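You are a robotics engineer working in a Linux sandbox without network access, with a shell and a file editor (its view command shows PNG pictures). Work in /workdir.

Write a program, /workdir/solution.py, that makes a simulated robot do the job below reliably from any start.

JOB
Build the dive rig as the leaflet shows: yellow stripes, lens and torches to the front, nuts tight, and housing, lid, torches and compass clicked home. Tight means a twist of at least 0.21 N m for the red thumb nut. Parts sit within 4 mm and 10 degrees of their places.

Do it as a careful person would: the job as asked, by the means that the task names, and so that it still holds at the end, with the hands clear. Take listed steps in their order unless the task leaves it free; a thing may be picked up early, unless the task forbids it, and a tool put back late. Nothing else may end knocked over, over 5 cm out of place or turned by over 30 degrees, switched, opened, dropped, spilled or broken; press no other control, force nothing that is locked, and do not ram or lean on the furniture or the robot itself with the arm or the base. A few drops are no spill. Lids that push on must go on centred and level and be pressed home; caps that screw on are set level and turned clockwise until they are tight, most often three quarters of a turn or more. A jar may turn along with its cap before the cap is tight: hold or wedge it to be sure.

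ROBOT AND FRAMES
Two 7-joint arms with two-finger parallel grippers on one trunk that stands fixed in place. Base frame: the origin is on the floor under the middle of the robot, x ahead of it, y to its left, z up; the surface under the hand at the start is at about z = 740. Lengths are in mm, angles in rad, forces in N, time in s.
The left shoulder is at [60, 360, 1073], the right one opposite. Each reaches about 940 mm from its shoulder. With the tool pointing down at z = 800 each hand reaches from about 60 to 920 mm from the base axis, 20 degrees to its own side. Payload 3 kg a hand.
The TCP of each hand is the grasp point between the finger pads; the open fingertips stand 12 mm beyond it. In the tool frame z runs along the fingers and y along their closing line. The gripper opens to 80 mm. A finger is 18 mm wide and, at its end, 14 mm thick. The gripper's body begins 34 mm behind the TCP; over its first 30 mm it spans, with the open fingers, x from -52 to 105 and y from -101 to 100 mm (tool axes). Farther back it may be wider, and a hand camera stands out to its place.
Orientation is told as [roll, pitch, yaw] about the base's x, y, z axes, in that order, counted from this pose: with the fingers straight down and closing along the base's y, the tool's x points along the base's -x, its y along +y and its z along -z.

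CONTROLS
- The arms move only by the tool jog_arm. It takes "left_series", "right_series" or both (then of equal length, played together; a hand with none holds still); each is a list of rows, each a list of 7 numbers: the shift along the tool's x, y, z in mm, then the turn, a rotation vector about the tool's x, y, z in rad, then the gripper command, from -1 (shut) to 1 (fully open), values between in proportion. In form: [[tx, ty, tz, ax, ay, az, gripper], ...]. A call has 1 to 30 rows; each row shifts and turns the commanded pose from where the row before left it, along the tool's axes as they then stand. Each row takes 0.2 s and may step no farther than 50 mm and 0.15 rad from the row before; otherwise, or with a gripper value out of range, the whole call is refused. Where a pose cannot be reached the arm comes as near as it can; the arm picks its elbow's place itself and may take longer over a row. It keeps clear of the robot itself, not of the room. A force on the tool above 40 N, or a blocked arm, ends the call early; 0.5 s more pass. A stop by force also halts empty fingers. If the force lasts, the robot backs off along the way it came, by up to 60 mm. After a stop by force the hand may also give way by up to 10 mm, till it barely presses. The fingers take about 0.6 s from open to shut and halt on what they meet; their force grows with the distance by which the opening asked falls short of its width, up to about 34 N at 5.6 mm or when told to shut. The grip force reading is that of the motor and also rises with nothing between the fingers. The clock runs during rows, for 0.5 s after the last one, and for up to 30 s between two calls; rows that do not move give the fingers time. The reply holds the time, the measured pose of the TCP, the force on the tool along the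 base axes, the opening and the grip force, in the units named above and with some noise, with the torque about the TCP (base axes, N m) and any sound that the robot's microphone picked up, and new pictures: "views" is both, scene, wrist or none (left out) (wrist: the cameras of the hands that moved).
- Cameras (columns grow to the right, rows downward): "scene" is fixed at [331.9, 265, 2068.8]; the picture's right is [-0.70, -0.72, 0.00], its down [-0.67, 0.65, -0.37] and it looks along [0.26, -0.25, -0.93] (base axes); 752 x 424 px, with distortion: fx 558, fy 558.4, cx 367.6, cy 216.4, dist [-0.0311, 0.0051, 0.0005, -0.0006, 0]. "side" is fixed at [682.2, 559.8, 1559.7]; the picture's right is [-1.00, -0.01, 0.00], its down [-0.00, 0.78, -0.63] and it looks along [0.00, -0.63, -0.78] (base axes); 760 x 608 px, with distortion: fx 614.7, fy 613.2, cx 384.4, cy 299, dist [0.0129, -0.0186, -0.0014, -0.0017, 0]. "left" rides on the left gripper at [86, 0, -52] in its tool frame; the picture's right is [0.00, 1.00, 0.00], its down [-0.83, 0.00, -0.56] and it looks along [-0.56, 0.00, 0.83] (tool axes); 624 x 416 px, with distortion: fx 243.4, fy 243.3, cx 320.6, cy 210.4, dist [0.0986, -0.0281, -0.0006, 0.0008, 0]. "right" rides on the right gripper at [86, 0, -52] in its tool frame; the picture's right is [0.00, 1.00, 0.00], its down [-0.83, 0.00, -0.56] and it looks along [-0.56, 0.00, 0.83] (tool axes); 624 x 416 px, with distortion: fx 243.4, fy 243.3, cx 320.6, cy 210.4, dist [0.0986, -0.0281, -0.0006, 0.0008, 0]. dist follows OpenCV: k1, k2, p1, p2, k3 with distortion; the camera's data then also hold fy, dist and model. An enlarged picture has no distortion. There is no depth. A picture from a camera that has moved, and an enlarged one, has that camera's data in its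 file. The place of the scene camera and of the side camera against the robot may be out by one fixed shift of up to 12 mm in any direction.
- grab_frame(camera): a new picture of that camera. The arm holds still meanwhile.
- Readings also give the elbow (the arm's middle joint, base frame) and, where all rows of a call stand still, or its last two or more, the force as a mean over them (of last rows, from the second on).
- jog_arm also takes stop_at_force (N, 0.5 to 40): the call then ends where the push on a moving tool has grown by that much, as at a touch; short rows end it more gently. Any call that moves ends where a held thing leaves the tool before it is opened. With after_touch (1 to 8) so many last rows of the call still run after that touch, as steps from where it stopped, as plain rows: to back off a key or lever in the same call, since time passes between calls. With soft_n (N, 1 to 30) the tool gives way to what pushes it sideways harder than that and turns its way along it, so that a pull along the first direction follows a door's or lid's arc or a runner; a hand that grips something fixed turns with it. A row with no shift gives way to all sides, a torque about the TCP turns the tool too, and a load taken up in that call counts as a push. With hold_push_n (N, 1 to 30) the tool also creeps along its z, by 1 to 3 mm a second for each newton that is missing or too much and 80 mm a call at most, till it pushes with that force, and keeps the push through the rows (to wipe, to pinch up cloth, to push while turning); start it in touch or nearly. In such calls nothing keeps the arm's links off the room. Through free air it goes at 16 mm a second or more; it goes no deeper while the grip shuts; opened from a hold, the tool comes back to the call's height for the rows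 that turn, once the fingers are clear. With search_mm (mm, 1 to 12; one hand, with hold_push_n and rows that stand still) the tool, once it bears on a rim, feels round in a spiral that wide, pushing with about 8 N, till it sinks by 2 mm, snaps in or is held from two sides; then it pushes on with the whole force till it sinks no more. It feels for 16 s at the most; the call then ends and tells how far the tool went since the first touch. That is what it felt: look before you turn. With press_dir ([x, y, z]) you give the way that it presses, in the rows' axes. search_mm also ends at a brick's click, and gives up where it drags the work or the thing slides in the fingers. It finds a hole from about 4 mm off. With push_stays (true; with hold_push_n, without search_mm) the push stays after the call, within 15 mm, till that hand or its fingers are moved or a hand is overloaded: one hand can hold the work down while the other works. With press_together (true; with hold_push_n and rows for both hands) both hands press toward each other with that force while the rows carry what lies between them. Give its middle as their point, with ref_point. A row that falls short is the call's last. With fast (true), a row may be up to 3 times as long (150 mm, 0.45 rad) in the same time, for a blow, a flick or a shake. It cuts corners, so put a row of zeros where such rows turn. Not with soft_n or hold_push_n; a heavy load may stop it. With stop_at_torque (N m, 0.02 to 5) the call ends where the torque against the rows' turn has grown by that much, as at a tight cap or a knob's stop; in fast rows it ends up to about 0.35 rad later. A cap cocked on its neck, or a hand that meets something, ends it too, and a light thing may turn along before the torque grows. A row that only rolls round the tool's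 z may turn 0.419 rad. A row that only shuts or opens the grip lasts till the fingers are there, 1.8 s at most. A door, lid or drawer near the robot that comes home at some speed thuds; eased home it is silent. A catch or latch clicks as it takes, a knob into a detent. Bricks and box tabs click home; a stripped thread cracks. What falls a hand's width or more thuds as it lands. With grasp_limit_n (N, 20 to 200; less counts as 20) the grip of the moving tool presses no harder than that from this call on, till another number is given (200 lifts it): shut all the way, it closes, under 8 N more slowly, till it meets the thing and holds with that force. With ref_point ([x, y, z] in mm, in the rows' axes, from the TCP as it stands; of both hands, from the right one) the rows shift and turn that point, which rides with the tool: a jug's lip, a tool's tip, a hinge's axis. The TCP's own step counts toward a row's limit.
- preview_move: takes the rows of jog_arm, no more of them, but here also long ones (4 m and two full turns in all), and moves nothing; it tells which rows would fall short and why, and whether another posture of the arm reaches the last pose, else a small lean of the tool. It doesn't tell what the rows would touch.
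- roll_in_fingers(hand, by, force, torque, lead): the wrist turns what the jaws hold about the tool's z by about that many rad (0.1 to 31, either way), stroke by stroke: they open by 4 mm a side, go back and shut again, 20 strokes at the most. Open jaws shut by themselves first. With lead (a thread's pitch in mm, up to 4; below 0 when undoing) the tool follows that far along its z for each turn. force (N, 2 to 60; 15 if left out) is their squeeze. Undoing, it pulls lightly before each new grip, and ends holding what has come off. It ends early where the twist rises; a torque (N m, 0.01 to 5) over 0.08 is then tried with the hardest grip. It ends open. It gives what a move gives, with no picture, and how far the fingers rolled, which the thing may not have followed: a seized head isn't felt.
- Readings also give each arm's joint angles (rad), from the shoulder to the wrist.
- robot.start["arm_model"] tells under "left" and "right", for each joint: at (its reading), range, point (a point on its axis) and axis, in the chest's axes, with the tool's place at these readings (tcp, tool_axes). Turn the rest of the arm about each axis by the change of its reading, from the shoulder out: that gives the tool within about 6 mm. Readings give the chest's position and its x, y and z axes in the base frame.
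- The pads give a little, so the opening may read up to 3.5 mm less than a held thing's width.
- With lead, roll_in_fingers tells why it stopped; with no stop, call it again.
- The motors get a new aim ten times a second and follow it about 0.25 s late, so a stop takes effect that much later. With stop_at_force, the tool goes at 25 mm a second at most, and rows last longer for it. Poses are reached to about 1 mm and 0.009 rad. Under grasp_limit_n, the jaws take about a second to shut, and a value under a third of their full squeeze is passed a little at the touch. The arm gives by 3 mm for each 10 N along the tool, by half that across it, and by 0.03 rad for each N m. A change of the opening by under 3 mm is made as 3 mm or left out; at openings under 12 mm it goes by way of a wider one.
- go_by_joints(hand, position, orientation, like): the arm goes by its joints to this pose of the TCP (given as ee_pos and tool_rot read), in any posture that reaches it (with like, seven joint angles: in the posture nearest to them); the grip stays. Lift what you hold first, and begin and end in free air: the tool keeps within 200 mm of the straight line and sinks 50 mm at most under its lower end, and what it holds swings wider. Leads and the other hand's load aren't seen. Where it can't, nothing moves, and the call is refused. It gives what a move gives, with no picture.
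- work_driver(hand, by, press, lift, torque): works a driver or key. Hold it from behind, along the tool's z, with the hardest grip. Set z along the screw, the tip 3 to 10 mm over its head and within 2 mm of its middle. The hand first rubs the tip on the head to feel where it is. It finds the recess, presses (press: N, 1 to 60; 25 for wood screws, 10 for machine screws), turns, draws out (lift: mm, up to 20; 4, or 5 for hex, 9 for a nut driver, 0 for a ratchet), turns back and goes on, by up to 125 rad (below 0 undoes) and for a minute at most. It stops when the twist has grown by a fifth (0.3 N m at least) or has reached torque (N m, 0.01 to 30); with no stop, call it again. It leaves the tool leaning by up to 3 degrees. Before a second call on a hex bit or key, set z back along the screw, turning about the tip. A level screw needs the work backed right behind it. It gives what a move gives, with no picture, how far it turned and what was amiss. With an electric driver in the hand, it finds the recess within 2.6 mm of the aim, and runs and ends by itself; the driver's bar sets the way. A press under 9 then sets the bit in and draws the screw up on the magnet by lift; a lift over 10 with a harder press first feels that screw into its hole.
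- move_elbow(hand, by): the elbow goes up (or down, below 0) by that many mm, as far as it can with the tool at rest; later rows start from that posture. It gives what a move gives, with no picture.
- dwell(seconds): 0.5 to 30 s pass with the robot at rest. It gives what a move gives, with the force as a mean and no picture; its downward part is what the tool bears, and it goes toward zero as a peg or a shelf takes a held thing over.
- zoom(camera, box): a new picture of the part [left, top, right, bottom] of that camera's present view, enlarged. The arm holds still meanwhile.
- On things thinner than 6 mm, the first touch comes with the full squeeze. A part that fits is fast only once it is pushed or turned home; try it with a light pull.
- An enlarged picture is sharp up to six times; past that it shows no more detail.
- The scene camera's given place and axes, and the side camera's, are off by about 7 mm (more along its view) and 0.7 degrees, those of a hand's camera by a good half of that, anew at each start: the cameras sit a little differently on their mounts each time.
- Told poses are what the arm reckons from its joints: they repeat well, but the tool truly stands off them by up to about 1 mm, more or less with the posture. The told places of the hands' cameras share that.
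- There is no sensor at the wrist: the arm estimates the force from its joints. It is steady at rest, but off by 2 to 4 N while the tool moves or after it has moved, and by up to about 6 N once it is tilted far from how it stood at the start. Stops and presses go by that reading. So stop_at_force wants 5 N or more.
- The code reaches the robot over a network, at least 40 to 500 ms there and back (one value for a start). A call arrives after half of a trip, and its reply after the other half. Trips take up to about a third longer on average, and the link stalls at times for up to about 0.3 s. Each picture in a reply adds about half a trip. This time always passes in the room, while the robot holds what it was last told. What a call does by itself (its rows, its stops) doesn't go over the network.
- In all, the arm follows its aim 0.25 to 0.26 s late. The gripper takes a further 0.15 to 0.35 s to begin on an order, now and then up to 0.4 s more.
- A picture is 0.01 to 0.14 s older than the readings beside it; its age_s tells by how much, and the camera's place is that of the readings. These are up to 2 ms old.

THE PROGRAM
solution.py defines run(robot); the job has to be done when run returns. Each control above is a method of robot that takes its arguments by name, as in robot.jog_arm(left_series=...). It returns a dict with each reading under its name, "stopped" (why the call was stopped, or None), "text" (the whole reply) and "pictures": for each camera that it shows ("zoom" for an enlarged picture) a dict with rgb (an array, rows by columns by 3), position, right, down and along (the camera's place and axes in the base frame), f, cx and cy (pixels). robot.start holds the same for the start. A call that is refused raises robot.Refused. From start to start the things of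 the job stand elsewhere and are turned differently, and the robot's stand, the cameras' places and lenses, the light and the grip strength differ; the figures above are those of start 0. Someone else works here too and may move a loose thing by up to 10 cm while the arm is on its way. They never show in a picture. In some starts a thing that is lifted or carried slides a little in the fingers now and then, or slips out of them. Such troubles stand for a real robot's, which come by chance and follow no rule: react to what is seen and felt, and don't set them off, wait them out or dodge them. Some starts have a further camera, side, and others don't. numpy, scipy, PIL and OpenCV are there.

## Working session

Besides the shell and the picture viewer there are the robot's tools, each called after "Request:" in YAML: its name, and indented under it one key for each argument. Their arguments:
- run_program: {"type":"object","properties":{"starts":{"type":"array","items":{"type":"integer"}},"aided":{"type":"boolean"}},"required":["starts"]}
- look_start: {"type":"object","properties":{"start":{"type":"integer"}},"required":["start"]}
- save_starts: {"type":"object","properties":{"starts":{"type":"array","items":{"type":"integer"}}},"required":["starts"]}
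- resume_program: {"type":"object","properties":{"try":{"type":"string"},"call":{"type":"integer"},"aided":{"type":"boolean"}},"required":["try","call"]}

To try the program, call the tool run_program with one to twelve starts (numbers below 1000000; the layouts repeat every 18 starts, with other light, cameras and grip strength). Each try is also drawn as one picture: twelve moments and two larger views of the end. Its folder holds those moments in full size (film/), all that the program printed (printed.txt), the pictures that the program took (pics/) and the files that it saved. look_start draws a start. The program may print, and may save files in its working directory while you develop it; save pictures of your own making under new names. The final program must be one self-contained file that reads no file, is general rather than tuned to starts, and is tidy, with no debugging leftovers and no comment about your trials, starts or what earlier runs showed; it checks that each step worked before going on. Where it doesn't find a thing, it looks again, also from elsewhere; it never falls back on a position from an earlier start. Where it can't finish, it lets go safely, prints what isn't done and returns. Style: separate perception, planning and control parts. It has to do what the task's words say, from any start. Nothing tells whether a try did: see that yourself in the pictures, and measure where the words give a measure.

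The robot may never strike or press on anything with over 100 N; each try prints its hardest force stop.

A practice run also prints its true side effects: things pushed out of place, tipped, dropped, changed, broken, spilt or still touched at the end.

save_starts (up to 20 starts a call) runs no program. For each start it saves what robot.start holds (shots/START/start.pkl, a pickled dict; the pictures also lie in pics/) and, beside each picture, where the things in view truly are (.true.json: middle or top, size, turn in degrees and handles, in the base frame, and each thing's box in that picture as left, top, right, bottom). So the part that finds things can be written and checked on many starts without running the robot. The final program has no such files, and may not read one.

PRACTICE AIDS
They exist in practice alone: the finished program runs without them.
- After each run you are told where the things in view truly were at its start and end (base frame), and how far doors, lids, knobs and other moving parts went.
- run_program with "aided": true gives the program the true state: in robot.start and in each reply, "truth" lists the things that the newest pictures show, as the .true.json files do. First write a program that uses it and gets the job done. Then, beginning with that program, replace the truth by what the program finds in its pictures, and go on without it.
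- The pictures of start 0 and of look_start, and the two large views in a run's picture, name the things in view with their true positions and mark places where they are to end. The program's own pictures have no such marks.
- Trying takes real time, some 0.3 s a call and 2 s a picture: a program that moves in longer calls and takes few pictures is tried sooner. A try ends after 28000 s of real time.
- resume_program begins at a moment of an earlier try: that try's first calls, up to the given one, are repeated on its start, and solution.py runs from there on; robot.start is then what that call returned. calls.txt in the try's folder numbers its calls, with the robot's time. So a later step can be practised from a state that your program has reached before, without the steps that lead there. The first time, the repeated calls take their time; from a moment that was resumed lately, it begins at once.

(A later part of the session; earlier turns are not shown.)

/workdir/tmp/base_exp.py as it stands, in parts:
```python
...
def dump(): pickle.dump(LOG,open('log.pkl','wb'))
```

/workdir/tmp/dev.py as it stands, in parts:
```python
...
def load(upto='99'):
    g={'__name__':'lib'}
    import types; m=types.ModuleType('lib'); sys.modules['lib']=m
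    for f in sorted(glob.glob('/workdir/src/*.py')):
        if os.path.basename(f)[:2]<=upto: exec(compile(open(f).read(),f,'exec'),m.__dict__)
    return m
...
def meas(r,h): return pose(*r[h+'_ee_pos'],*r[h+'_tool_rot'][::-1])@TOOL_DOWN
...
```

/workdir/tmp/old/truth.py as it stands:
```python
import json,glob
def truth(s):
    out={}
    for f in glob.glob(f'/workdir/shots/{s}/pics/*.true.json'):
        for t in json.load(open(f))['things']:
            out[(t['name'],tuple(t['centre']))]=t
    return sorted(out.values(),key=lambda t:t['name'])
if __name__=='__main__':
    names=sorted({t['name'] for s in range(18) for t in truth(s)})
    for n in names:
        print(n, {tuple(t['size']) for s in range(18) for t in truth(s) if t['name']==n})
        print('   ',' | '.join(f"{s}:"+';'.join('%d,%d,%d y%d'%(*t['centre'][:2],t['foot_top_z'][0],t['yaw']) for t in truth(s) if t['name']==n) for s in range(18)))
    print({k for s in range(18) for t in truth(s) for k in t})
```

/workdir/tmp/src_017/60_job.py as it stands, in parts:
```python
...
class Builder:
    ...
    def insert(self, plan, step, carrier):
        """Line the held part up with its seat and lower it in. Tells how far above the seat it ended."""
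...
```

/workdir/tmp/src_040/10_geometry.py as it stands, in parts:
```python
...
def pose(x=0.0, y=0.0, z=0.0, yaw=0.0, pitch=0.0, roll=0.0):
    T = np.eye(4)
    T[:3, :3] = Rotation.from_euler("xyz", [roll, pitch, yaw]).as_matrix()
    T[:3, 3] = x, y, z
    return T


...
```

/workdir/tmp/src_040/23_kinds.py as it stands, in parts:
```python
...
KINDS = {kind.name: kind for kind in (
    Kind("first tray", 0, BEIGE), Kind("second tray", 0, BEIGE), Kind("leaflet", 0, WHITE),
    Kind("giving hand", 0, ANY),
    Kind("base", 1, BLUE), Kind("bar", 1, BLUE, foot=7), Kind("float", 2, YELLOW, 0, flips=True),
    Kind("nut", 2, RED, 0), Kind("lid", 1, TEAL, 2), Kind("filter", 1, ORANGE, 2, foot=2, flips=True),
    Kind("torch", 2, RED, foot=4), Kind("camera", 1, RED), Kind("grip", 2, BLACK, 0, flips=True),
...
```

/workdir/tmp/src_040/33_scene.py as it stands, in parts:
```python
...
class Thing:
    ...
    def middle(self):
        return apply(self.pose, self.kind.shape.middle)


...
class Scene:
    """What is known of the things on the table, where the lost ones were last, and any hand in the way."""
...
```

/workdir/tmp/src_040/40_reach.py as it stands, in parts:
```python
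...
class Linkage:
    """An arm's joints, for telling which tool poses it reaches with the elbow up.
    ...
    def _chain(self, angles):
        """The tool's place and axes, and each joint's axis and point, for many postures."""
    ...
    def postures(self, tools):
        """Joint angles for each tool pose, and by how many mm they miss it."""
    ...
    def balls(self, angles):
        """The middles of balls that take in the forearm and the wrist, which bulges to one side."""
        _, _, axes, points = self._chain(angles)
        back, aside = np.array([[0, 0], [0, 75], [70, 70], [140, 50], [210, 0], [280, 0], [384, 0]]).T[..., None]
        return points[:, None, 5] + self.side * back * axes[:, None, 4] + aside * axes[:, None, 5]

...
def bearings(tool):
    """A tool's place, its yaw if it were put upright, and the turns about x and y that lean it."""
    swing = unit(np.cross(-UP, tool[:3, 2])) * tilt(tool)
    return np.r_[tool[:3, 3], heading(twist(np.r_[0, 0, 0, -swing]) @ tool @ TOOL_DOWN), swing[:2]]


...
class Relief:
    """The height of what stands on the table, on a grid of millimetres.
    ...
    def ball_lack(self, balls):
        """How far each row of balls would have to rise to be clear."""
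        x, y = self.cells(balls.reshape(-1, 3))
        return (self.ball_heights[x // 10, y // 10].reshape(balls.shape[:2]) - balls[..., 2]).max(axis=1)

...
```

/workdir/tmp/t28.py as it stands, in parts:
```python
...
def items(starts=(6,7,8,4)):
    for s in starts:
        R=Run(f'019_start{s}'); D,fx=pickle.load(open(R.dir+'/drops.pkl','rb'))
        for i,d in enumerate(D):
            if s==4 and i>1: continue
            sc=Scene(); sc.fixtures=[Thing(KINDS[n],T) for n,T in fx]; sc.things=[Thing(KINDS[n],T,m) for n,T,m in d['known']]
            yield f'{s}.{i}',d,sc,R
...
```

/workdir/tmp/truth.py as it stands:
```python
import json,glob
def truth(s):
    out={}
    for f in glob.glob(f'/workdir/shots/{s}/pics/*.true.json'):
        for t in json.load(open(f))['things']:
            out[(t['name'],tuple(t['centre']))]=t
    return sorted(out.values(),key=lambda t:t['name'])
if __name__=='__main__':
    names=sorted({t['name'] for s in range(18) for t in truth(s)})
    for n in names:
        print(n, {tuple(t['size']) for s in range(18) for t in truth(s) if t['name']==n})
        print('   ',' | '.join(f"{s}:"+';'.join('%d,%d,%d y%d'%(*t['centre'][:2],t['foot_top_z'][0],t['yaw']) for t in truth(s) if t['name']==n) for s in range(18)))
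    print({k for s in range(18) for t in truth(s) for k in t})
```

```bash
cd /workdir && cat src/60_job.py | sed -n '1,330p'
```

```text
# ----------------------------------------------------------------------------
# Control: moving about and looking
# ----------------------------------------------------------------------------

class Workplace:
    """Both arms and the scene that they work in."""
    SURVEY_BOX = [125, 60, 515, 320]

    def __init__(self, robot):
        self.link = Link(robot)
        self.arms = [Arm(self.link, side) for side in ("left", "right")]
        self.scene = Scene()
        self.chance = np.random.default_rng(0)

    def other(self, arm):
        return self.arms[arm is self.arms[0]]

    def travel(self, arm, goal):
        """Get the other arm out of the way, and go to the goal or to a safe height above it."""
        other = self.other(arm)
        if other.linkage.side * other.tool[1, 3] < 380 and not self.scene.hands:
            self.park(other)
        if arm.is_cramped:
            self.park(arm)
        self.cross(arm, goal)

    def cross(self, arm, goal):
        """Rise, and cross over all that is in the way; a load goes slowly and stays low."""
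        start, stride, slope = (arm.tool, 28, 0.8) if arm.load else (arm.tool, 45, 0.0)
        course, length = arm.sweep(start, goal, stride)
        marks = np.linspace(0, 1, int(length / 10) + 2)
        heights = np.full(len(marks), TABLE + 200)
        if self.scene.fixtures:
            load = apply(arm.in_hand, arm.load.kind.shape.shell[::3]) if arm.load else np.zeros((0, 3))
            tools = np.array([course(mark) for mark in marks])
            heights = Relief(self.scene, [arm.load]).cruise(tools, arm.linkage, round(arm.width), load)
        if arm.load:
            heights[[0, -1]] = np.maximum(heights[[0, -1]], [start[2, 3], goal[2, 3]])
        heights = (heights - slope * np.maximum(length * np.abs(marks[:, None] - marks) - 25, 0)).max(axis=1)
        if not arm.load:
            heights = np.maximum(heights, np.interp(marks, [0, 1], [start[2, 3], goal[2, 3]]))
        if heights[0] > start[2, 3] + 2:
            way = arm.line(raised(start, heights[0] - start[2, 3]), stride=stride)
        else:
            way = []
        for share in eased(length, stride):
            T = course(share)
            way.append(raised(T, np.interp(share, marks, heights) - T[2, 3]))
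        arm.go(way)
        arm.lift_elbow()

    def park(self, arm):
        """Bring an arm to its own side, high over the table and in its easy posture."""
        home = tool_at(420, arm.linkage.side * 400, TABLE + 320)
        if arm.is_cramped:
            arm.follow(arm.line(raised(arm.tool, home[2, 3] - arm.tool[2, 3])))
        else:
            self.cross(arm, home)
        if arm.tool[2, 3] < TABLE + 260:
            raise Trouble(f"the {arm.side} arm does not get up")
        arm.unwind(home[:3, 3])

    def survey(self):
        """Calibrate the cameras and find the trays and the things."""
        wide, close = [], []
        for arm in self.arms:
            for y in (330, 110):
                self.travel(arm, tool_at(610, arm.linkage.side * y, TABLE + 340, pitch=0.22))
                if arm.mount is CAMERA_MOUNT:
                    arm.calibrate()
                wide.append(arm.wide_view())
                close.append(arm.zoomed_view(self.SURVEY_BOX))
            if arm.mount is CAMERA_MOUNT:
                raise Trouble(f"the {arm.side} camera does not show the fingers")
        if not self.scene.find_fixtures(wide):
            raise Trouble("the trays were not found")
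        for views in (close, wide):
            self.scene.find(views, KINDS.values())
        middle = pose(*np.mean(self.scene.table, axis=0), TABLE)
        self.scene.lost = [Thing(kind, middle) for kind in KINDS.values() for _ in range(self.scene.missing(kind))]

    def hover(self, arm, x, y, height):
        """Bring a hand's camera over a spot of the table, or as near to it as is easy."""
        spots = np.linspace([max(x, 370), y], [520, arm.linkage.side * 250], 30)
        tools = np.array([tool_at(*spot, TABLE + height, pitch=0.25) for spot in spots])
        self.travel(arm, tools[np.argmax(arm.linkage.strain(tools, Relief(self.scene)) < 2.2)])
        if arm.asked < WIDEST:
            arm.set_fingers(WIDEST)

    def nearer_arm(self, point):
        return self.arms[bool(point[1] < 0)]

    def examine(self, kind, suspect):
        """Look closely at a suspect from all sides. Tells whether it is a thing of this kind."""
        arm, (x, y, _), views = self.nearer_arm(suspect.middle), suspect.middle, []
        ends = suspect.view.on_plane(np.tile(suspect.pixel, (2, 1)), np.array([TABLE, suspect.top + 15]))
        box = (np.r_[ends, [suspect.middle]][:, None] + kind.shape.radius * np.r_[np.eye(3), -np.eye(3)]).reshape(-1, 3)
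        for dx, dy in ((20, 90), (120, 0), (20, -90)):
            self.hover(arm, x + dx, y + dy, 230 + max(suspect.top - TABLE - 100, 0))
            views.append(arm.view_of(box))
        return self.scene.find_fallen(views, kind, suspect)

    def search(self, kind, near):
        """Look from place after place, nearest first, for a thing of this kind with any side up."""
        (low, high), examined = self.scene.table, []
        spots = list(product(self.scene.bench[0, 3] + np.array([-40, 130, 290]),
                             np.linspace(low[1] + 200, high[1] - 150, 5)))
        for spot in [near[:2] + [20, 0], *sorted(spots, key=lambda spot: norm(spot - near[:2]))]:
            arm = self.nearer_arm(spot)
            self.hover(arm, *(spot + self.chance.uniform(-20, 20, 2)), 260)
            fresh = [suspect for suspect in self.scene.suspects(arm.wide_view(), kind, near)
                     if sum(norm((suspect.middle - place)[:2]) < 40 for place in examined) < 2]
            for suspect in fresh[:2]:
                examined.append(suspect.middle)
                if self.examine(kind, suspect):
                    return True
        return False

    def search_lost(self):
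        """Look for each thing that has been lost sight of, and at the rig, which may have moved with it."""
        for base in self.scene.named("base", mounted=True) if self.scene.lost else ():
            arm = self.nearer_arm(self.scene.lost[-1].middle)
            self.hover(arm, *base.middle[:2] + self.chance.uniform([30, -40], [90, 40]), 290)
            self.follow_rig([arm.wide_view()])
        while self.scene.lost:
            thing = self.scene.lost[-1]
            if self.scene.missing(thing.kind):
                self.search(thing.kind, thing.middle)
            self.scene.lost.pop()

    def follow_rig(self, views):
        scene = self.scene
        if not (scene.follow_rig(views) or scene.follow_rig(views, 4) or scene.find_rig(views[0])):
            raise Trouble("the rig is not where it was")


# ----------------------------------------------------------------------------
# Control: taking things and setting them down
# ----------------------------------------------------------------------------

class Handler(Workplace):
    """Moves loose things about."""
    HOVER = 70.0

    def approach(self, plan):
        """Bring the open fingers round a thing. Tells whether it was still where the plan has it."""
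        arm, thing, expected = plan.arm, plan.thing, plan.grip
        self.travel(arm, raised(expected, self.HOVER))
        arm.set_fingers(plan.pick.opening + 30)
        if not self.scene.confirm_round([arm.wide_view()], thing):
            self.scene.lose(thing)
            return False
        lack = Relief(self.scene, but=[thing]).hand_lack(plan.grip, plan.pick.opening)
        TRACE("take", thing.kind.name, arm.side, bearings(plan.grip).round(2), plan.pick.opening, lack[:, 0].round(1))
        if not is_near(expected, plan.grip, 8, 0.4) or lack[:, 0].max() > 1.5:
            return False
        arm.set_fingers(plan.pick.opening)
        if not arm.feel(raised(plan.grip, 22)):
            expected = plan.grip
            if not (self.scene.confirm([arm.wide_view()], thing) and is_near(expected, plan.grip, 5, 0.4)):
                thing.failed.append(expected)
                arm.go(arm.line(raised(arm.tool, self.HOVER)))
                return False
            arm.feel(plan.grip, slow=10)
        if gap_between(arm.tool, plan.grip) > 2.5:
            raise Trouble(f"the hand met something on its way to the {thing.kind.name}")
        return True

    def take(self, plan):
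        """Pick a thing up. Tells whether it was still where the plan has it."""
        arm, thing = plan.arm, plan.thing
        try:
            if not self.approach(plan):
                return False
            free = arm.push
            arm.set_fingers(arm.SHUT)
            TRACE("gripped", arm.width, (arm.tool[:3, 3] - plan.grip[:3, 3]).round(1))
            if not plan.grasp.least < arm.width < plan.grasp.width + 1.5:
                raise Trouble(f"the fingers missed the {thing.kind.name}")
        except Trouble:
            thing.failed.append(plan.grip)
            raise
        if self.other(arm).load is thing:
            self.let_go(self.other(arm), backward=True)
        held = inv(plan.grasp.tool)
        held[[0, 2], 3] = (inv(arm.tool) @ thing.pose @ plan.pick.turn)[[0, 2], 3]
        arm.load, arm.in_hand, arm.held_width = thing, held, arm.width
        if arm.follow(arm.line(raised(arm.tool, 20), stride=10), rest=0):
            raise Trouble(f"the {thing.kind.name} did not come up with the hand")
        if free - arm.push > 8.5 and thing.kind.name != "base":
            arm.feel(plan.grip, force=20)
            self.scene.lose(thing)
            self.let_go(arm)
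            raise Trouble(f"the {thing.kind.name} is caught on something")
        return True

    def let_go(self, arm, backward=False):
        arm.set_fingers(arm.width + Planner.LET_GO)
        arm.load = None
        arm.go(arm.line(arm.tool @ pose(z=-180) if backward else raised(arm.tool, self.HOVER), stride=25))

    def hand_over(self, giver, place, goals):
        """Hold a thing up and have the other hand take it, in a grasp that can bring it to a goal."""
        thing, taker = giver.load, self.other(giver)
        self.travel(giver, place.goal @ inv(giver.in_hand))
        self.see_hold(giver, [giver.wide_view(), giver.view_of(apply(thing.pose, thing.kind.shape.edge))])
        self.scene.hands, thing.failed = [Thing(KINDS["giving hand"], giver.tool)], []
        try:
            plan = Planner(self.scene, [taker], thing).transfer(goals)
            if not plan or not self.take(plan):
                raise Trouble(f"the {thing.kind.name} could not be passed from hand to hand")
            return plan
        except Trouble:
            if giver.load:
                self.let_go(taker)
                self.park(taker)
            raise
        finally:
            self.scene.hands = []

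    def see_hold(self, arm, views):
        """See how the thing sits in the fingers. Tells whether the pictures show it."""
        if not arm.holds:
            raise Trouble(f"the {arm.load.kind.name} has slipped out of the fingers")
        seen = self.scene.follow_held(views, arm.load, arm.tool)
        arm.in_hand = inv(arm.tool) @ arm.load.pose
        return seen

    def set_down(self, arm, place):
        """Lower the held thing till it touches the table, let go, and see how it has come to rest."""
        def above(height):
            return raised(place.goal @ inv(arm.in_hand), height)

        thing = arm.load
        self.travel(arm, above(25))
        self.see_hold(arm, [arm.wide_view()])
        if not arm.feel(above(10)):
            arm.feel(above(-3), slow=8)
        TRACE("set down", (thing.pose[:3, 3] - place.goal[:3, 3]).round(1), arm.push)
        if not arm.holds:
            raise Trouble(f"the {thing.kind.name} has slipped out of the fingers")
        self.let_go(arm)
        thing.pose, thing.failed = place.rest, []
        if not self.scene.confirm([arm.wide_view()], thing) or lean(place.rest) > 0.01:
            self.scene.lose(thing)

    def empty_hand(self, arm):
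        """Set aside what the hand holds, or take note that it is gone."""
        thing = arm.load
        if thing:
            arm.set_fingers(arm.SHUT)
        if thing and arm.holds:
            planner = Planner(self.scene, self.arms, thing)
            hanging = planner.rests([(TOOL_DOWN @ arm.in_hand, 0)])
            place = planner.place_held(arm, planner.stages[0]) or planner.place_held(arm, hanging)
            if not place:
                raise Trouble(f"there is no place to set the {thing.kind.name} down")
            self.set_down(arm, place)
        elif thing or arm.tool[2, 3] < TABLE + 200:
            self.scene.lose(thing)
            self.let_go(arm)

    def fetch(self, kind, goals):
        """Take up a thing of this kind in a grasp that can bring it to one of the goals."""
        for _ in range(10):
            self.search_lost()
            if not any(self.scene.named(kind.name) or self.search(kind, self.scene.bench[:3, 3]) for _ in range(3)):
                raise Missing(f"no {kind.name} was found")
            things = self.scene.named(kind.name)
            things = [t for t in things if gap_between(t.pose, self.scene.bench) < 180] or things
            plan = (next_transfer(self.scene, self.arms, things, goals)
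                    or Planner(self.scene, self.arms, things[0]).topple())
            if not plan:
                self.scene.lose(things[0])
                raise Trouble(f"there is no way to take the {kind.name}")
            TRACE("plan", plan.thing.kind.name, goals.has(plan.place.rest), round(plan.cost, 1), plan.place.drop, "w", plan.grasp.width)
            if not self.take(plan):
                continue
            if plan.hands_over:
                return self.hand_over(plan.arm, plan.place, goals)
            if goals.has(plan.place.rest):
                return plan
            self.set_down(plan.arm, plan.place)
        raise Trouble(f"the {kind.name} could not be taken")


# ----------------------------------------------------------------------------
# Control: putting the parts on the rig
# ----------------------------------------------------------------------------

class Insertion:
    """A held part on its way into its seat."""

    def __init__(self, work, plan, step):
        self.work, self.scene, self.step = work, work.scene, step
        self.arm, self.part = plan.arm, plan.arm.load
        self.carrier = self.scene.named(step.carrier, mounted=True)[0]
        self.local = min(step.seat @ self.part.kind.headings,
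                         key=lambda T: norm(turn_between(self.carrier.pose @ T, plan.place.goal)))
        self.drop = plan.place.drop

    @property
    def seat(self):
        return self.carrier.pose @ self.local

    def above(self, height):
        """The tool's pose when the part is that high over its seat."""
        return raised(self.seat, height) @ inv(self.arm.in_hand)

    @property
    def height(self):
        return self.arm.tool[2, 3] - self.above(0)[2, 3]

    def sight_past(self):
        """See the rig from before and behind it, past a part that hides it from straight above."""
        arm, bench, views = self.arm, self.scene.bench, []
        for side in (1, -1):
            self.work.travel(arm, shifted(self.above(self.step.entry + 25), side * 105 * bench[:3, 1]))
            for view in (arm.wide_view(), arm.view_of(apply(self.carrier.pose, self.carrier.kind.shape.edge))):
                view.blockers.append(self.part.body)
                views.append(view)
        self.work.follow_rig(views)

    def sight(self):
        """See both the held part and the rig in the same pictures."""
        arm, edge = self.arm, self.part.kind.shape.edge
        views = [arm.wide_view(),
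                 arm.view_of(np.r_[apply(self.part.pose, edge), apply(raised(self.seat, self.step.entry), edge)])]
```

```bash
cd /workdir && cat > tmp/t70.py <<'E'
import pickle,glob,os,numpy as np
out={}
for f in sorted(glob.glob('runs/*/log.pkl')):
    d=os.path.dirname(f)
    if int(os.path.basename(d)[:3])<19: continue
    try:
        st=pickle.load(open(d+'/states.pkl','rb'))
        fix=[s['fix'] for s in st.values() if s['fix']][0]
        S,L,_=pickle.load(open(f,'rb'))
    except Exception as e: print(d,'x',repr(e)[:40]); continue
    mid=(fix[0][1][:2,3]+fix[1][1][:2,3])/2
    R=[(i,n,r) for i,(n,k,r) in enumerate(L) if 'right_elbow' in r]
    out[d]=dict(mid=mid,S=S,R=[(i,n,{k:v for k,v in r.items() if k!='pictures'},L[i][1]) for i,n,r in R])
    wall=mid[1]-685
    i,n,r=min(R,key=lambda a:a[2]['right_elbow'][1])
    print(os.path.basename(d),'mid',mid.round(),'wall',round(wall),'min elbow gap',round(r['right_elbow'][1]-wall),i,n,np.round(r['right_elbow']),np.round(r['right_ee_pos']),'j3',r['right_joint angles'][2],'sh',np.round(S['arm_model']['right']['point'][1]),'LEANT' if any('leant' in a[2]['text'] for a in R) else '')
pickle.dump(out,open('tmp/readings.pkl','wb'))
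E
python3 tmp/t70.py
```

```text
runs/019_start4 x IndexError('list index out of range')
runs/019_start6 x IndexError('list index out of range')
runs/019_start7 x IndexError('list index out of range')
runs/019_start8 x IndexError('list index out of range')
020_start1 mid [722.   1.] wall -684 min elbow gap 198 530 jog_arm [ -41. -485. 1357.] [ 422. -399. 1062.] j3 -0.635 sh [  60. -360.    0.] 
020_start10 mid [671.  -1.] wall -686 min elbow gap 163 43 jog_arm [ -36. -523. 1339.] [ 422. -400. 1059.] j3 -0.764 sh [  60. -360.    0.] 
020_start11 mid [770. -51.] wall -736 min elbow gap 210 566 jog_arm [ -39. -526. 1337.] [ 418. -400. 1061.] j3 -0.761 sh [  60. -360.    0.] 
020_start12 mid [721. 102.] wall -583 min elbow gap 208 26 jog_arm [ -41. -375. 1383.] [ 421. -401. 1060.] j3 -0.141 sh [  60. -360.    0.] 
020_start13 mid [721.  49.] wall -636 min elbow gap 248 26 jog_arm [ -43. -388. 1382.] [ 421. -401. 1059.] j3 -0.208 sh [  60. -360.    0.] 
020_start15 mid [670.  -1.] wall -686 min elbow gap 199 528 jog_arm [ -43. -487. 1356.] [ 419. -400. 1060.] j3 -0.641 sh [  60. -360.    0.] 
020_start5 mid [726.  47.] wall -638 min elbow gap 268 37 jog_arm [ -44. -370. 1383.] [ 419. -400. 1060.] j3 -0.11 sh [  60. -360.    0.] 
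020_start9 mid [671.  -2.] wall -687 min elbow gap 254 41 jog_arm [ -46. -433. 1373.] [ 419. -400. 1060.] j3 -0.421 sh [  60. -360.    0.] 
021_start1 mid [722.   1.] wall -684 min elbow gap 209 3 jog_arm [ -44. -475. 1360.] [ 420. -400. 1060.] j3 -0.595 sh [  60. -360.    0.] 
022_start1 mid [722.   1.] wall -684 min elbow gap 241 102 jog_arm [ -43. -443. 1371.] [ 421. -400. 1062.] j3 -0.468 sh [  60. -360.    0.] LEANT
023_start20 mid [671.  -0.] wall -685 min elbow gap 304 256 jog_arm [ 326. -381. 1261.] [ 655. -399.  763.] j3 -0.054 sh [  60. -360.    0.] 
023_start21 mid [666. -47.] wall -732 min elbow gap 288 679 jog_arm [ -45. -444. 1371.] [ 419. -399. 1062.] j3 -0.468 sh [  60. -360.    0.] 
023_start23 mid [727.  47.] wall -638 min elbow gap 173 485 jog_arm [ -43. -465. 1365.] [ 420. -400. 1059.] j3 -0.562 sh [  60. -360.    0.] 
023_start24 mid [726. -46.] wall -731 min elbow gap 242 590 jog_arm [ -42. -489. 1355.] [ 419. -400. 1060.] j3 -0.646 sh [  60. -360.    0.] 
023_start25 mid [672.   0.] wall -685 min elbow gap 288 608 jog_arm [ -45. -397. 1380.] [ 419. -401. 1059.] j3 -0.251 sh [  60. -360.    0.] 
023_start28 mid [671.  -1.] wall -686 min elbow gap 189 664 jog_arm [ -39. -497. 1352.] [ 421. -400. 1060.] j3 -0.679 sh [  60. -360.    0.] 
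023_start30 mid [721. 103.] wall -582 min elbow gap 190 26 jog_arm [ -46. -392. 1380.] [ 419. -400. 1059.] j3 -0.223 sh [  60. -360.    0.] 
023_start31 mid [720.  49.] wall -636 min elbow gap 146 391 jog_arm [ -42. -490. 1355.] [ 420. -400. 1060.] j3 -0.651 sh [  60. -360.    0.] 
024_start22 mid [670.   0.] wall -685 min elbow gap 273 613 jog_arm [ -44. -412. 1378.] [ 421. -400. 1059.] j3 -0.326 sh [  60. -360.    0.] 
024_start26 mid [ 671. -100.] wall -785 min elbow gap 356 250 jog_arm [ 338. -430. 1229.] [ 704. -495.  765.] j3 -0.014 sh [  60. -360.    0.] 
024_start27 mid [670.  -2.] wall -687 min elbow gap 265 603 jog_arm [ -47. -422. 1375.] [ 419. -399. 1061.] j3 -0.368 sh [  60. -360.    0.] 
024_start29 mid [770. -53.] wall -738 min elbow gap 235 600 jog_arm [ -41. -503. 1349.] [ 420. -401. 1060.] j3 -0.696 sh [  60. -360.    0.] 
024_start32 mid [672. -51.] wall -736 min elbow gap 213 584 jog_arm [ -40. -523. 1338.] [ 420. -400. 1060.] j3 -0.756 sh [  60. -360.    0.] 
024_start33 mid [671.  -2.] wall -687 min elbow gap 230 564 jog_arm [ -44. -456. 1367.] [ 420. -400. 1059.] j3 -0.524 sh [  60. -360.    0.] 
024_start49 mid [721.  50.] wall -635 min elbow gap 252 26 jog_arm [ -44. -383. 1382.] [ 419. -400. 1059.] j3 -0.182 sh [  60. -360.    0.] 
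024_start67 mid [722.  49.] wall -636 min elbow gap 114 616 jog_arm [ -38. -522. 1339.] [ 420. -400. 1061.] j3 -0.756 sh [  60. -360.    0.] 
025_start22 mid [671.   1.] wall -684 min elbow gap 317 0 jog_arm [ -42. -366. 1383.] [ 420. -400. 1060.] j3 -0.093 sh [  60. -360.    0.] 
026_start18 mid [721. -51.] wall -736 min elbow gap 269 376 jog_arm [ -42. -467. 1364.] [ 421. -401. 1059.] j3 -0.572 sh [  60. -360.    0.] 
026_start19 mid [722.   2.] wall -683 min elbow gap 176 895 jog_arm [ -40. -507. 1347.] [ 420. -400. 1060.] j3 -0.71 sh [  60. -360.    0.] 
026_start34 mid [671.  -0.] wall -685 min elbow gap 163 941 jog_arm [ -39. -522. 1339.] [ 419. -401. 1060.] j3 -0.754 sh [  60. -360.    0.] 
026_start35 mid [ 672. -101.] wall -786 min elbow gap 303 697 jog_arm [ 215. -483. 1333.] [ 425. -302.  786.] j3 0.92 sh [  60. -360.    0.] 
026_start38 mid [671.  -0.] wall -685 min elbow gap 228 2294 jog_arm [ 293. -457. 1280.] [ 712. -504. 1000.] j3 0.483 sh [  60. -360.    0.] 
026_start39 mid [666. -47.] wall -732 min elbow gap 181 782 jog_arm [ -33. -551. 1321.] [ 419. -401. 1060.] j3 2.307 sh [  60. -360.    0.] 
026_start41 mid [727.  47.] wall -638 min elbow gap 269 227 jog_arm [ -42. -369. 1383.] [ 420. -400. 1061.] j3 -0.105 sh [  60. -360.    0.] 
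026_start42 mid [726. -47.] wall -732 min elbow gap 266 205 jog_arm [ -44. -466. 1364.] [ 420. -400. 1060.] j3 -0.564 sh [  60. -360.    0.] 
028_start21 mid [666. -47.] wall -732 min elbow gap 298 50 jog_arm [ -45. -434. 1373.] [ 419. -401. 1059.] j3 -0.429 sh [  60. -360.    0.] 
028_start38 mid [671.  -0.] wall -685 min elbow gap 315 26 jog_arm [ -43. -370. 1383.] [ 419. -400. 1060.] j3 -0.115 sh [  60. -360.    0.] 
028_start39 mid [666. -46.] wall -731 min elbow gap 152 194 jog_arm [ 288. -579. 1154.] [ 475.  -12. 1010.] j3 1.58 sh [  60. -360.    0.] 
028_start41 mid [727.  47.] wall -638 min elbow gap 143 640 jog_arm [ -41. -495. 1353.] [ 420. -400. 1060.] j3 -0.668 sh [  60. -360.    0.] 
028_start42 mid [726. -47.] wall -732 min elbow gap 275 694 jog_arm [ -46. -457. 1366.] [ 418. -400. 1058.] j3 -0.524 sh [  60. -360.    0.] 
028_start43 mid [672.  -0.] wall -685 min elbow gap 170 683 jog_arm [ -37. -515. 1343.] [ 421. -401. 1060.] j3 -0.74 sh [  60. -360.    0.] 
028_start44 mid [ 671. -100.] wall -785 min elbow gap 342 884 jog_arm [ -44. -443. 1371.] [ 421. -401. 1059.] j3 -0.469 sh [  60. -360.    0.] 
028_start45 mid [672.  -1.] wall -686 min elbow gap 64 823 jog_arm [ 244. -622. 1135.] [ 425. -177.  918.] j3 -1.445 sh [  60. -360.    0.] LEANT
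029_start45 mid [672.   2.] wall -683 min elbow gap 258 93 jog_arm [ -44. -425. 1376.] [ 420. -400. 1059.] j3 -0.387 sh [  60. -360.    0.] 
031_start50 mid [672. -52.] wall -737 min elbow gap 322 659 jog_arm [ -43. -415. 1378.] [ 421. -400. 1061.] j3 -0.34 sh [  60. -360.    0.] 
031_start57 mid [666. -47.] wall -732 min elbow gap 291 617 jog_arm [ -44. -441. 1372.] [ 420. -400. 1060.] j3 -0.461 sh [  60. -360.    0.] 
036_start22 mid [671.   0.] wall -685 min elbow gap 248 858 jog_arm [ -43. -437. 1373.] [ 421. -401. 1060.] j3 -0.445 sh [  60. -360.    0.] 
036_start38 mid [672.  -0.] wall -685 min elbow gap 298 407 jog_arm [  73. -387. 1398.] [ 317.    0. 1060.] j3 -0.264 sh [  60. -360.    0.] 
036_start50 mid [672. -51.] wall -736 min elbow gap 298 67 jog_arm [ -44. -438. 1373.] [ 421. -399. 1061.] j3 -0.442 sh [  60. -360.    0.] 
036_start57 mid [666. -47.] wall -732 min elbow gap 302 42 jog_arm [ -46. -429. 1374.] [ 420. -400. 1059.] j3 -0.405 sh [  60. -360.    0.] 
037_start58 mid [671.   0.] wall -685 min elbow gap 157 243 jog_arm [ -37. -528. 1336.] [ 420. -400. 1059.] j3 -0.775 sh [  60. -360.    0.] 
037_start60 mid [726. -46.] wall -731 min elbow gap 255 563 jog_arm [ -41. -477. 1361.] [ 422. -400. 1061.] j3 -0.609 sh [  60. -360.    0.] 
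037_start61 mid [673.  -1.] wall -686 min elbow gap 134 646 jog_arm [ -32. -552. 1320.] [ 419. -400. 1062.] j3 -0.834 sh [  60. -360.    0.] 
037_start62 mid [671. -99.] wall -784 min elbow gap 319 885 jog_arm [ -44. -464. 1365.] [ 420. -400. 1061.] j3 -0.552 sh [  60. -360.    0.] 
037_start63 mid [671.  -1.] wall -686 min elbow gap 231 809 jog_arm [ -45. -455. 1367.] [ 419. -400. 1060.] j3 -0.518 sh [  60. -360.    0.] 
037_start64 mid [671.  -2.] wall -687 min elbow gap 208 185 jog_arm [ -45. -479. 1358.] [ 419. -400. 1060.] j3 -0.607 sh [  60. -360.    0.] 
037_start65 mid [771. -52.] wall -737 min elbow gap 293 670 jog_arm [ -46. -444. 1370.] [ 419. -400. 1060.] j3 -0.469 sh [  60. -360.    0.] 
037_start66 mid [721. 103.] wall -582 min elbow gap 113 494 jog_arm [ -44. -469. 1363.] [ 420. -400. 1060.] j3 -0.572 sh [  60. -360.    0.] 
039_start66 mid [721. 103.] wall -582 min elbow gap 118 532 jog_arm [ -45. -464. 1364.] [ 419. -399. 1061.] j3 -0.546 sh [  60. -360.    0.] 
039_start68 mid [672. -50.] wall -735 min elbow gap 322 779 jog_arm [ -44. -413. 1378.] [ 421. -400. 1061.] j3 -0.33 sh [  60. -360.    0.] 
039_start69 mid [670.  -2.] wall -687 min elbow gap 178 622 jog_arm [ -40. -509. 1346.] [ 420. -400. 1060.] j3 -0.714 sh [  60. -360.    0.] LEANT
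039_start74 mid [671.  -0.] wall -685 min elbow gap 173 701 jog_arm [ -40. -512. 1345.] [ 420. -401. 1059.] j3 -0.728 sh [  60. -360.    0.] 
040_start66 mid [723. 104.] wall -581 min elbow gap 167 0 jog_arm [ -45. -414. 1378.] [ 420. -400. 1060.] j3 -0.337 sh [  60. -360.    0.] 
```

```bash
cd /workdir && diff tmp/src_038/40_reach.py src/40_reach.py && echo "reach unchanged since 038"; diff -rq src tmp/src_040 && echo "src = 040"; cat > tmp/t71.py <<'E'
import pickle,sys,os,numpy as np
sys.path.insert(0,'tmp')
from dev import *
D=pickle.load(open('tmp/readings.pkl','rb'))
def link(S,side):
    chest=pose(*S['chest position']); chest[:3,:3]=np.transpose(S['chest axes']); return Linkage(S['arm_model'][side],chest)
print('go_by_joints results')
for d,o in D.items():
    R=o['R']
    for (i0,n0,r0,k0),(i,n,r,k) in zip(R,R[1:]):
        if n=='go_by_joints':
            h=k['hand']; print(os.path.basename(d),i,h,'dt %.1f'%(r['t']-r0['t']),np.round(r0[h+'_ee_pos']),'->',np.round(r[h+'_ee_pos']),np.round(r[h+'_elbow']),np.round(np.array(r[h+'_joint angles'])-k['like'],2),r['stopped'])
print('non-parking elbows beyond y=-420')
for d,o in D.items():
    if int(os.path.basename(d)[:3])<29: continue
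    last=None
    for i,n,r,k in o['R']:
        e=np.array(r['right_elbow']); p=np.array(r['right_ee_pos'])
        if e[1]<-415 and norm(p-[420,-400,1060])>10 and (last is None or norm(p-last)>60):
            print(os.path.basename(d),i,n,e.round(),p.round(),np.round(r['right_joint angles'][:3],2),'gap',round(e[1]-o['mid'][1]+685)); last=p
E
python3 tmp/t71.py | cut -c1-200 | head -120
```

```text
reach unchanged since 038
src = 040
go_by_joints results
026_start39 784 right dt 5.8 [ 420. -401. 1060.] -> [ 420. -400. 1060.] [ -40. -349. 1384.] [-0.  0.  0.  0.  0.  0. -0.] None
028_start39 1103 right dt 6.0 [ 421. -400. 1060.] -> [ 420. -400. 1060.] [ -40. -350. 1384.] [ 0.01  0.   -0.   -0.   -0.    0.    0.01] None
029_start45 27 right dt 5.3 [ 420.  -44. 1060.] -> [ 420. -400. 1060.] [ -41. -351. 1383.] [ 0.01 -0.   -0.01  0.   -0.   -0.   -0.  ] None
036_start22 58 left dt 1.5 [ 421.  302. 1061.] -> [ 420.  400. 1060.] [ -41.  352. 1384.] [ 0.01  0.   -0.01  0.   -0.   -0.   -0.  ] None
036_start22 62 left dt 1.4 [ 426.  299. 1060.] -> [ 420.  400. 1060.] [ -41.  352. 1383.] [ 0.   -0.   -0.01  0.   -0.   -0.    0.  ] None
036_start22 162 left dt 2.0 [ 424.    0. 1060.] -> [ 420.  401. 1060.] [ -41.  352. 1383.] [ 0.   -0.   -0.01  0.    0.   -0.   -0.  ] None
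036_start22 587 right dt 4.0 [ 565. -251. 1060.] -> [ 420. -400. 1060.] [ -41. -348. 1383.] [-0.   -0.    0.01  0.    0.    0.   -0.  ] None
036_start22 670 right dt 2.4 [ 422.  135. 1060.] -> [ 420. -400. 1060.] [ -41. -350. 1383.] [ 0. -0. -0.  0. -0.  0. -0.] None
036_start22 725 right dt 2.2 [ 418. -290. 1060.] -> [ 420. -400. 1060.] [ -40. -350. 1384.] [ 0.  0. -0. -0.  0.  0. -0.] None
036_start38 39 left dt 3.9 [ 424.   11. 1060.] -> [ 420.  400. 1060.] [ -40.  352. 1384.] [ 0.01  0.   -0.01  0.   -0.    0.    0.  ] None
036_start38 43 left dt 3.1 [ 426.  261. 1060.] -> [ 419.  400. 1060.] [ -42.  355. 1383.] [ 0.02 -0.   -0.02  0.   -0.01 -0.    0.01] None
036_start38 47 left dt 3.8 [ 418.  264. 1060.] -> [ 420.  400. 1060.] [ -42.  353. 1383.] [ 0.01 -0.   -0.01  0.   -0.01 -0.    0.01] None
036_start38 68 left dt 2.8 [ 426.  -11. 1060.] -> [ 421.  400. 1060.] [ -40.  351. 1384.] [ 0.   -0.    0.    0.   -0.   -0.01  0.  ] None
036_start38 88 left dt 2.0 [ 427.  -11. 1060.] -> [ 419.  400. 1060.] [ -41.  348. 1384.] [-0.02 -0.    0.02  0.    0.01  0.   -0.01] None
036_start38 155 left dt 2.9 [ 422.   -2. 1060.] -> [ 421.  399. 1060.] [ -40.  352. 1384.] [ 0.01 -0.   -0.    0.   -0.01 -0.    0.01] None
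036_start38 174 left dt 3.4 [ 463.  351. 1060.] -> [ 420.  400. 1060.] [ -40.  351. 1384.] [ 0. -0. -0.  0.  0.  0.  0.] None
036_start38 288 left dt 2.3 [ 420.  -90. 1060.] -> [ 420.  400. 1060.] [ -41.  351. 1384.] [ 0. -0. -0.  0.  0.  0. -0.] None
036_start38 332 left dt 2.7 [ 422.   92. 1060.] -> [ 420.  400. 1060.] [ -40.  352. 1384.] [ 0.01 -0.   -0.01 -0.   -0.    0.    0.01] None
036_start38 408 right dt 3.1 [ 317.    0. 1060.] -> [ 420. -400. 1060.] [ -41. -351. 1384.] [ 0.01 -0.   -0.   -0.   -0.01  0.    0.01] None
036_start38 457 right dt 3.0 [ 421.   92. 1060.] -> [ 420. -400. 1060.] [ -39. -351. 1384.] [ 0.    0.   -0.01 -0.    0.    0.    0.  ] None
036_start38 783 right dt 4.7 [ 771. -212. 1060.] -> [ 420. -400. 1060.] [ -41. -350. 1383.] [ 0. -0. -0.  0.  0. -0.  0.] None
036_start50 38 right dt 1.9 [ 426.   11. 1061.] -> [ 420. -400. 1060.] [ -42. -351. 1383.] [ 0.01 -0.   -0.01  0.   -0.01 -0.    0.  ] None
036_start50 42 right dt 2.3 [ 425. -288. 1059.] -> [ 420. -400. 1060.] [ -40. -349. 1384.] [-0.    0.    0.   -0.    0.    0.   -0.01] None
036_start50 291 left dt 4.1 [ 424.  -93. 1060.] -> [ 420.  400. 1060.] [ -40.  350. 1384.] [-0. -0.  0. -0. -0.  0.  0.] stopped (left hand): the held thing left the tool; the commanded pose is now th
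036_start57 128 left dt 2.2 [ 394.   -0. 1060.] -> [ 419.  400. 1060.] [ -42.  351. 1383.] [ 0.   -0.   -0.01  0.   -0.   -0.   -0.  ] None
036_start57 138 left dt 2.2 [ 483.  -20. 1060.] -> [ 420.  400. 1060.] [ -40.  352. 1384.] [ 0.01 -0.   -0.01  0.   -0.    0.   -0.  ] None
036_start57 163 left dt 3.7 [ 394.    3. 1060.] -> [ 420.  400. 1060.] [ -40.  353. 1384.] [ 0.01 -0.   -0.02  0.   -0.01  0.    0.01] None
036_start57 583 right dt 2.7 [ 412.   48. 1061.] -> [ 419. -400. 1060.] [ -41. -350. 1383.] [ 0.   -0.   -0.    0.   -0.01 -0.    0.  ] None
036_start57 603 right dt 3.9 [ 410.   47. 1060.] -> [ 420. -401. 1060.] [ -41. -350. 1384.] [ 0. -0. -0. -0.  0.  0. -0.] None
036_start57 607 right dt 3.6 [ 412. -351. 1060.] -> [ 420. -400. 1060.] [ -40. -351. 1384.] [ 0.01  0.   -0.01 -0.   -0.01  0.    0.01] None
036_start57 611 right dt 2.9 [ 414. -351. 1060.] -> [ 420. -400. 1060.] [ -41. -351. 1383.] [ 0.01 -0.   -0.01  0.   -0.   -0.    0.01] None
036_start57 631 right dt 2.7 [ 414.   46. 1060.] -> [ 420. -400. 1060.] [ -40. -349. 1384.] [-0.  0.  0. -0. -0.  0.  0.] None
037_start60 587 left dt 5.0 [ 546.  -11. 1060.] -> [ 419.  400. 1060.] [ -41.  352. 1383.] [ 0.01 -0.   -0.01  0.   -0.    0.    0.  ] None
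non-parking elbows beyond y=-420
037_start62 686 jog_arm [ 296. -429. 1288.] [ 422. -300.  789.] [-0.46  0.62  0.52] gap 355
```

```bash
cd /workdir && cat > tmp/t72.py <<'E'
import pickle,sys,os,numpy as np
sys.path.insert(0,'tmp')
from dev import *
np.set_printoptions(precision=2,suppress=True,linewidth=200)
D=pickle.load(open('tmp/readings.pkl','rb'))
def link(S,side):
    chest=pose(*S['chest position']); chest[:3,:3]=np.transpose(S['chest axes']); return Linkage(S['arm_model'][side],chest)
# lag prediction against the parkings
res=[]
for d,o in D.items():
    R=o['R']
    for h in('left','right'):
        L=link(o['S'],h); prev=None
        for (i0,n0,r0,k0),(i,n,r,k) in zip(R,R[1:]):
            p=np.array(r[h+'_ee_pos']); p0=np.array(r0[h+'_ee_pos'])
            if n=='jog_arm' and norm(p-p0)>100 and not r['stopped']:
                a=L.postures(meas(r,h)[None])[0]; a[:,[0,2]]+=(r0[h+'_joint angles'][0]-a[:,:1])*[1,-1]
                e=L._chain(a)[3][0,3]
                res.append((L.side*e[1]-360,L.side*r[h+'_elbow'][1]-360,norm(p-[420,L.side*400,1060])<10,p[2],h=='right',abs(r0[h+'_joint angles'][2])))
res=np.array(res); print(len(res))
pk=res[res[:,2]>0]; print('park',len(pk),'pred-actual',np.percentile(pk[:,0]-pk[:,1],[0,1,5,50,95,100]))
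for lo,hi in((-999,0),(0,25),(25,45),(45,70),(70,999)):
    for name,m in(('park',res[:,2]>0),('other high',(res[:,2]==0)&(res[:,3]>940)),('other low',(res[:,2]==0)&(res[:,3]<=940))):
        m=m&(res[:,0]>lo)&(res[:,0]<=hi)&(res[:,4]>0)
        if m.any(): print(lo,hi,name,m.sum(),'actual',np.percentile(res[m,1],[0,50,95,100]))
# the forearm contact of 039_start69
o=D['runs/039_start69']; st=pickle.load(open('runs/039_start69/states.pkl','rb'))['T670']
sc=Scene(); sc.fixtures=[Thing(KINDS[n],T) for n,T in st['fix']]; sc.things=[Thing(KINDS[n],T,m) for n,T,m in st['things']]
print([(t.kind.name,t.middle.round()) for t in sc.things])
rel=Relief(sc); L=link(o['S'],'left')
for i,n,r,k in o['R']:
    if 663<=i<=671:
        T=meas(r,'left'); a=np.array([r['left_joint angles']]); b=L.postures(T[None])[0]
        print(i,bearings(T),'actual',a[0],'plan',b[0],'room',-rel.ball_lack(L.balls(a)),-rel.ball_lack(L.balls(b)), 'leant' in r['text'])
        if 'leant' in r['text']: print(L.balls(a)[0].round(), r['left_ft_force'])
E
python3 tmp/t72.py
```

```text
5799
park 553 pred-actual [-330.71  -15.31    9.31   46.08   93.4   167.04]
-999 0 park 47 actual [-249.1  -54.1  -32.2  190.8]
-999 0 other high 925 actual [-197.    -55.1    -3.92  219.  ]
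-999 0 other low 1362 actual [-245.9   -76.05  -10.    186.1 ]
0 25 park 22 actual [-74.   -50.9    0.55  54.  ]
0 25 other high 111 actual [-128.9     7.1    31.35   53.  ]
0 25 other low 50 actual [-93.1   5.   36.9  92.2]
25 45 park 16 actual [-32.8   -4.    37.33  41.  ]
25 45 other high 95 actual [-186.1   37.    69.    73.1]
25 45 other low 16 actual [-161.2   23.1   47.8   61.9]
45 70 park 61 actual [-73.   10.1  46.1  68. ]
45 70 other high 49 actual [-112.3    52.1    92.06   94.7 ]
45 70 other low 9 actual [-161.     27.     61.08   73.8 ]
70 999 park 136 actual [-14.9   55.95 156.67 192.1 ]
70 999 other high 32 actual [-115.9    38.15   90.61   94.  ]
70 999 other low 2 actual [-74.9   5.1  77.1  85.1]
[('base', array([420.,  -0., 806.])), ('bar', array([420.,  -0., 866.])), ('float', array([419., -46., 878.])), ('float', array([421.,  46., 878.])), ('nut', array([419., -92., 864.])), ('nut', array([421.,  92., 864.])), ('lid', array([424.,  -0., 799.])), ('filter', array([400.,   0., 786.])), ('torch', array([422., 134., 879.])), ('camera', array([424.,  -0., 779.])), ('grip', array([421.,  92., 806.])), ('housing', array([419.,  -0., 772.])), ('weight', array([421.,  92., 758.])), ('weight', array([419., -92., 758.])), ('grip', array([419., -92., 806.])), ('compass', array([420.,   0., 861.])), ('torch', array([554., 126., 754.]))]
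663 [551.6  104.5  925.7   -1.71   0.78  -0.02] actual [ 0.61  0.48  0.07  1.82 -0.63  1.43 -0.74] plan [ 0.67  0.47  0.01  1.82 -0.61  1.42 -0.75] room [176.73] [175.98] False
664 [551.6  104.7  925.9   -1.71   0.78  -0.02] actual [ 0.61  0.47  0.07  1.82 -0.63  1.43 -0.74] plan [ 0.67  0.47  0.01  1.83 -0.61  1.42 -0.75] room [176.6] [176.17] False
666 [551.6  104.7  925.9   -1.71   0.78  -0.02] actual [ 0.61  0.47  0.07  1.82 -0.63  1.43 -0.74] plan [ 0.67  0.47  0.01  1.83 -0.61  1.42 -0.75] room [176.6] [176.17] False
667 [551.6  106.5  783.2   -1.71   0.78  -0.02] actual [ 0.61  0.74  0.06  1.78 -0.69  1.24 -0.61] plan [ 0.65  0.74  0.01  1.79 -0.66  1.22 -0.62] room [52.34] [51.65] False
669 [556.5  103.1  769.8   -1.7    0.77  -0.03] actual [ 0.61  0.78  0.05  1.76 -0.69  1.22 -0.59] plan [ 0.65  0.78  0.01  1.76 -0.66  1.2  -0.61] room [84.93] [39.16] True
[[ 510.   16.  972.]
 [ 577.   39.  997.]
 [ 542.   63. 1053.]
 [ 494.   83. 1104.]
 [ 419.   93. 1145.]
 [ 388.  118. 1202.]
 [ 343.  157. 1287.]] [1.3, -1.0, -1.0]
670 [556.1  103.4  769.5   -1.7    0.77  -0.03] actual [ 0.61  0.78  0.05  1.76 -0.69  1.22 -0.59] plan [ 0.65  0.78  0.01  1.76 -0.66  1.2  -0.61] room [84.36] [38.89] True
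[[ 510.   16.  972.]
 [ 577.   39.  997.]
 [ 542.   63. 1052.]
 [ 494.   83. 1103.]
 [ 419.   93. 1144.]
 [ 388.  119. 1202.]
 [ 343.  157. 1287.]] [1.8, -1.4, -1.4]
671 [556.2  103.3  840.    -1.7    0.77  -0.03] actual [ 0.6   0.63  0.07  1.81 -0.67  1.3  -0.65] plan [ 0.65  0.63  0.01  1.81 -0.64  1.28 -0.67] room [108.44] [107.51] False
```

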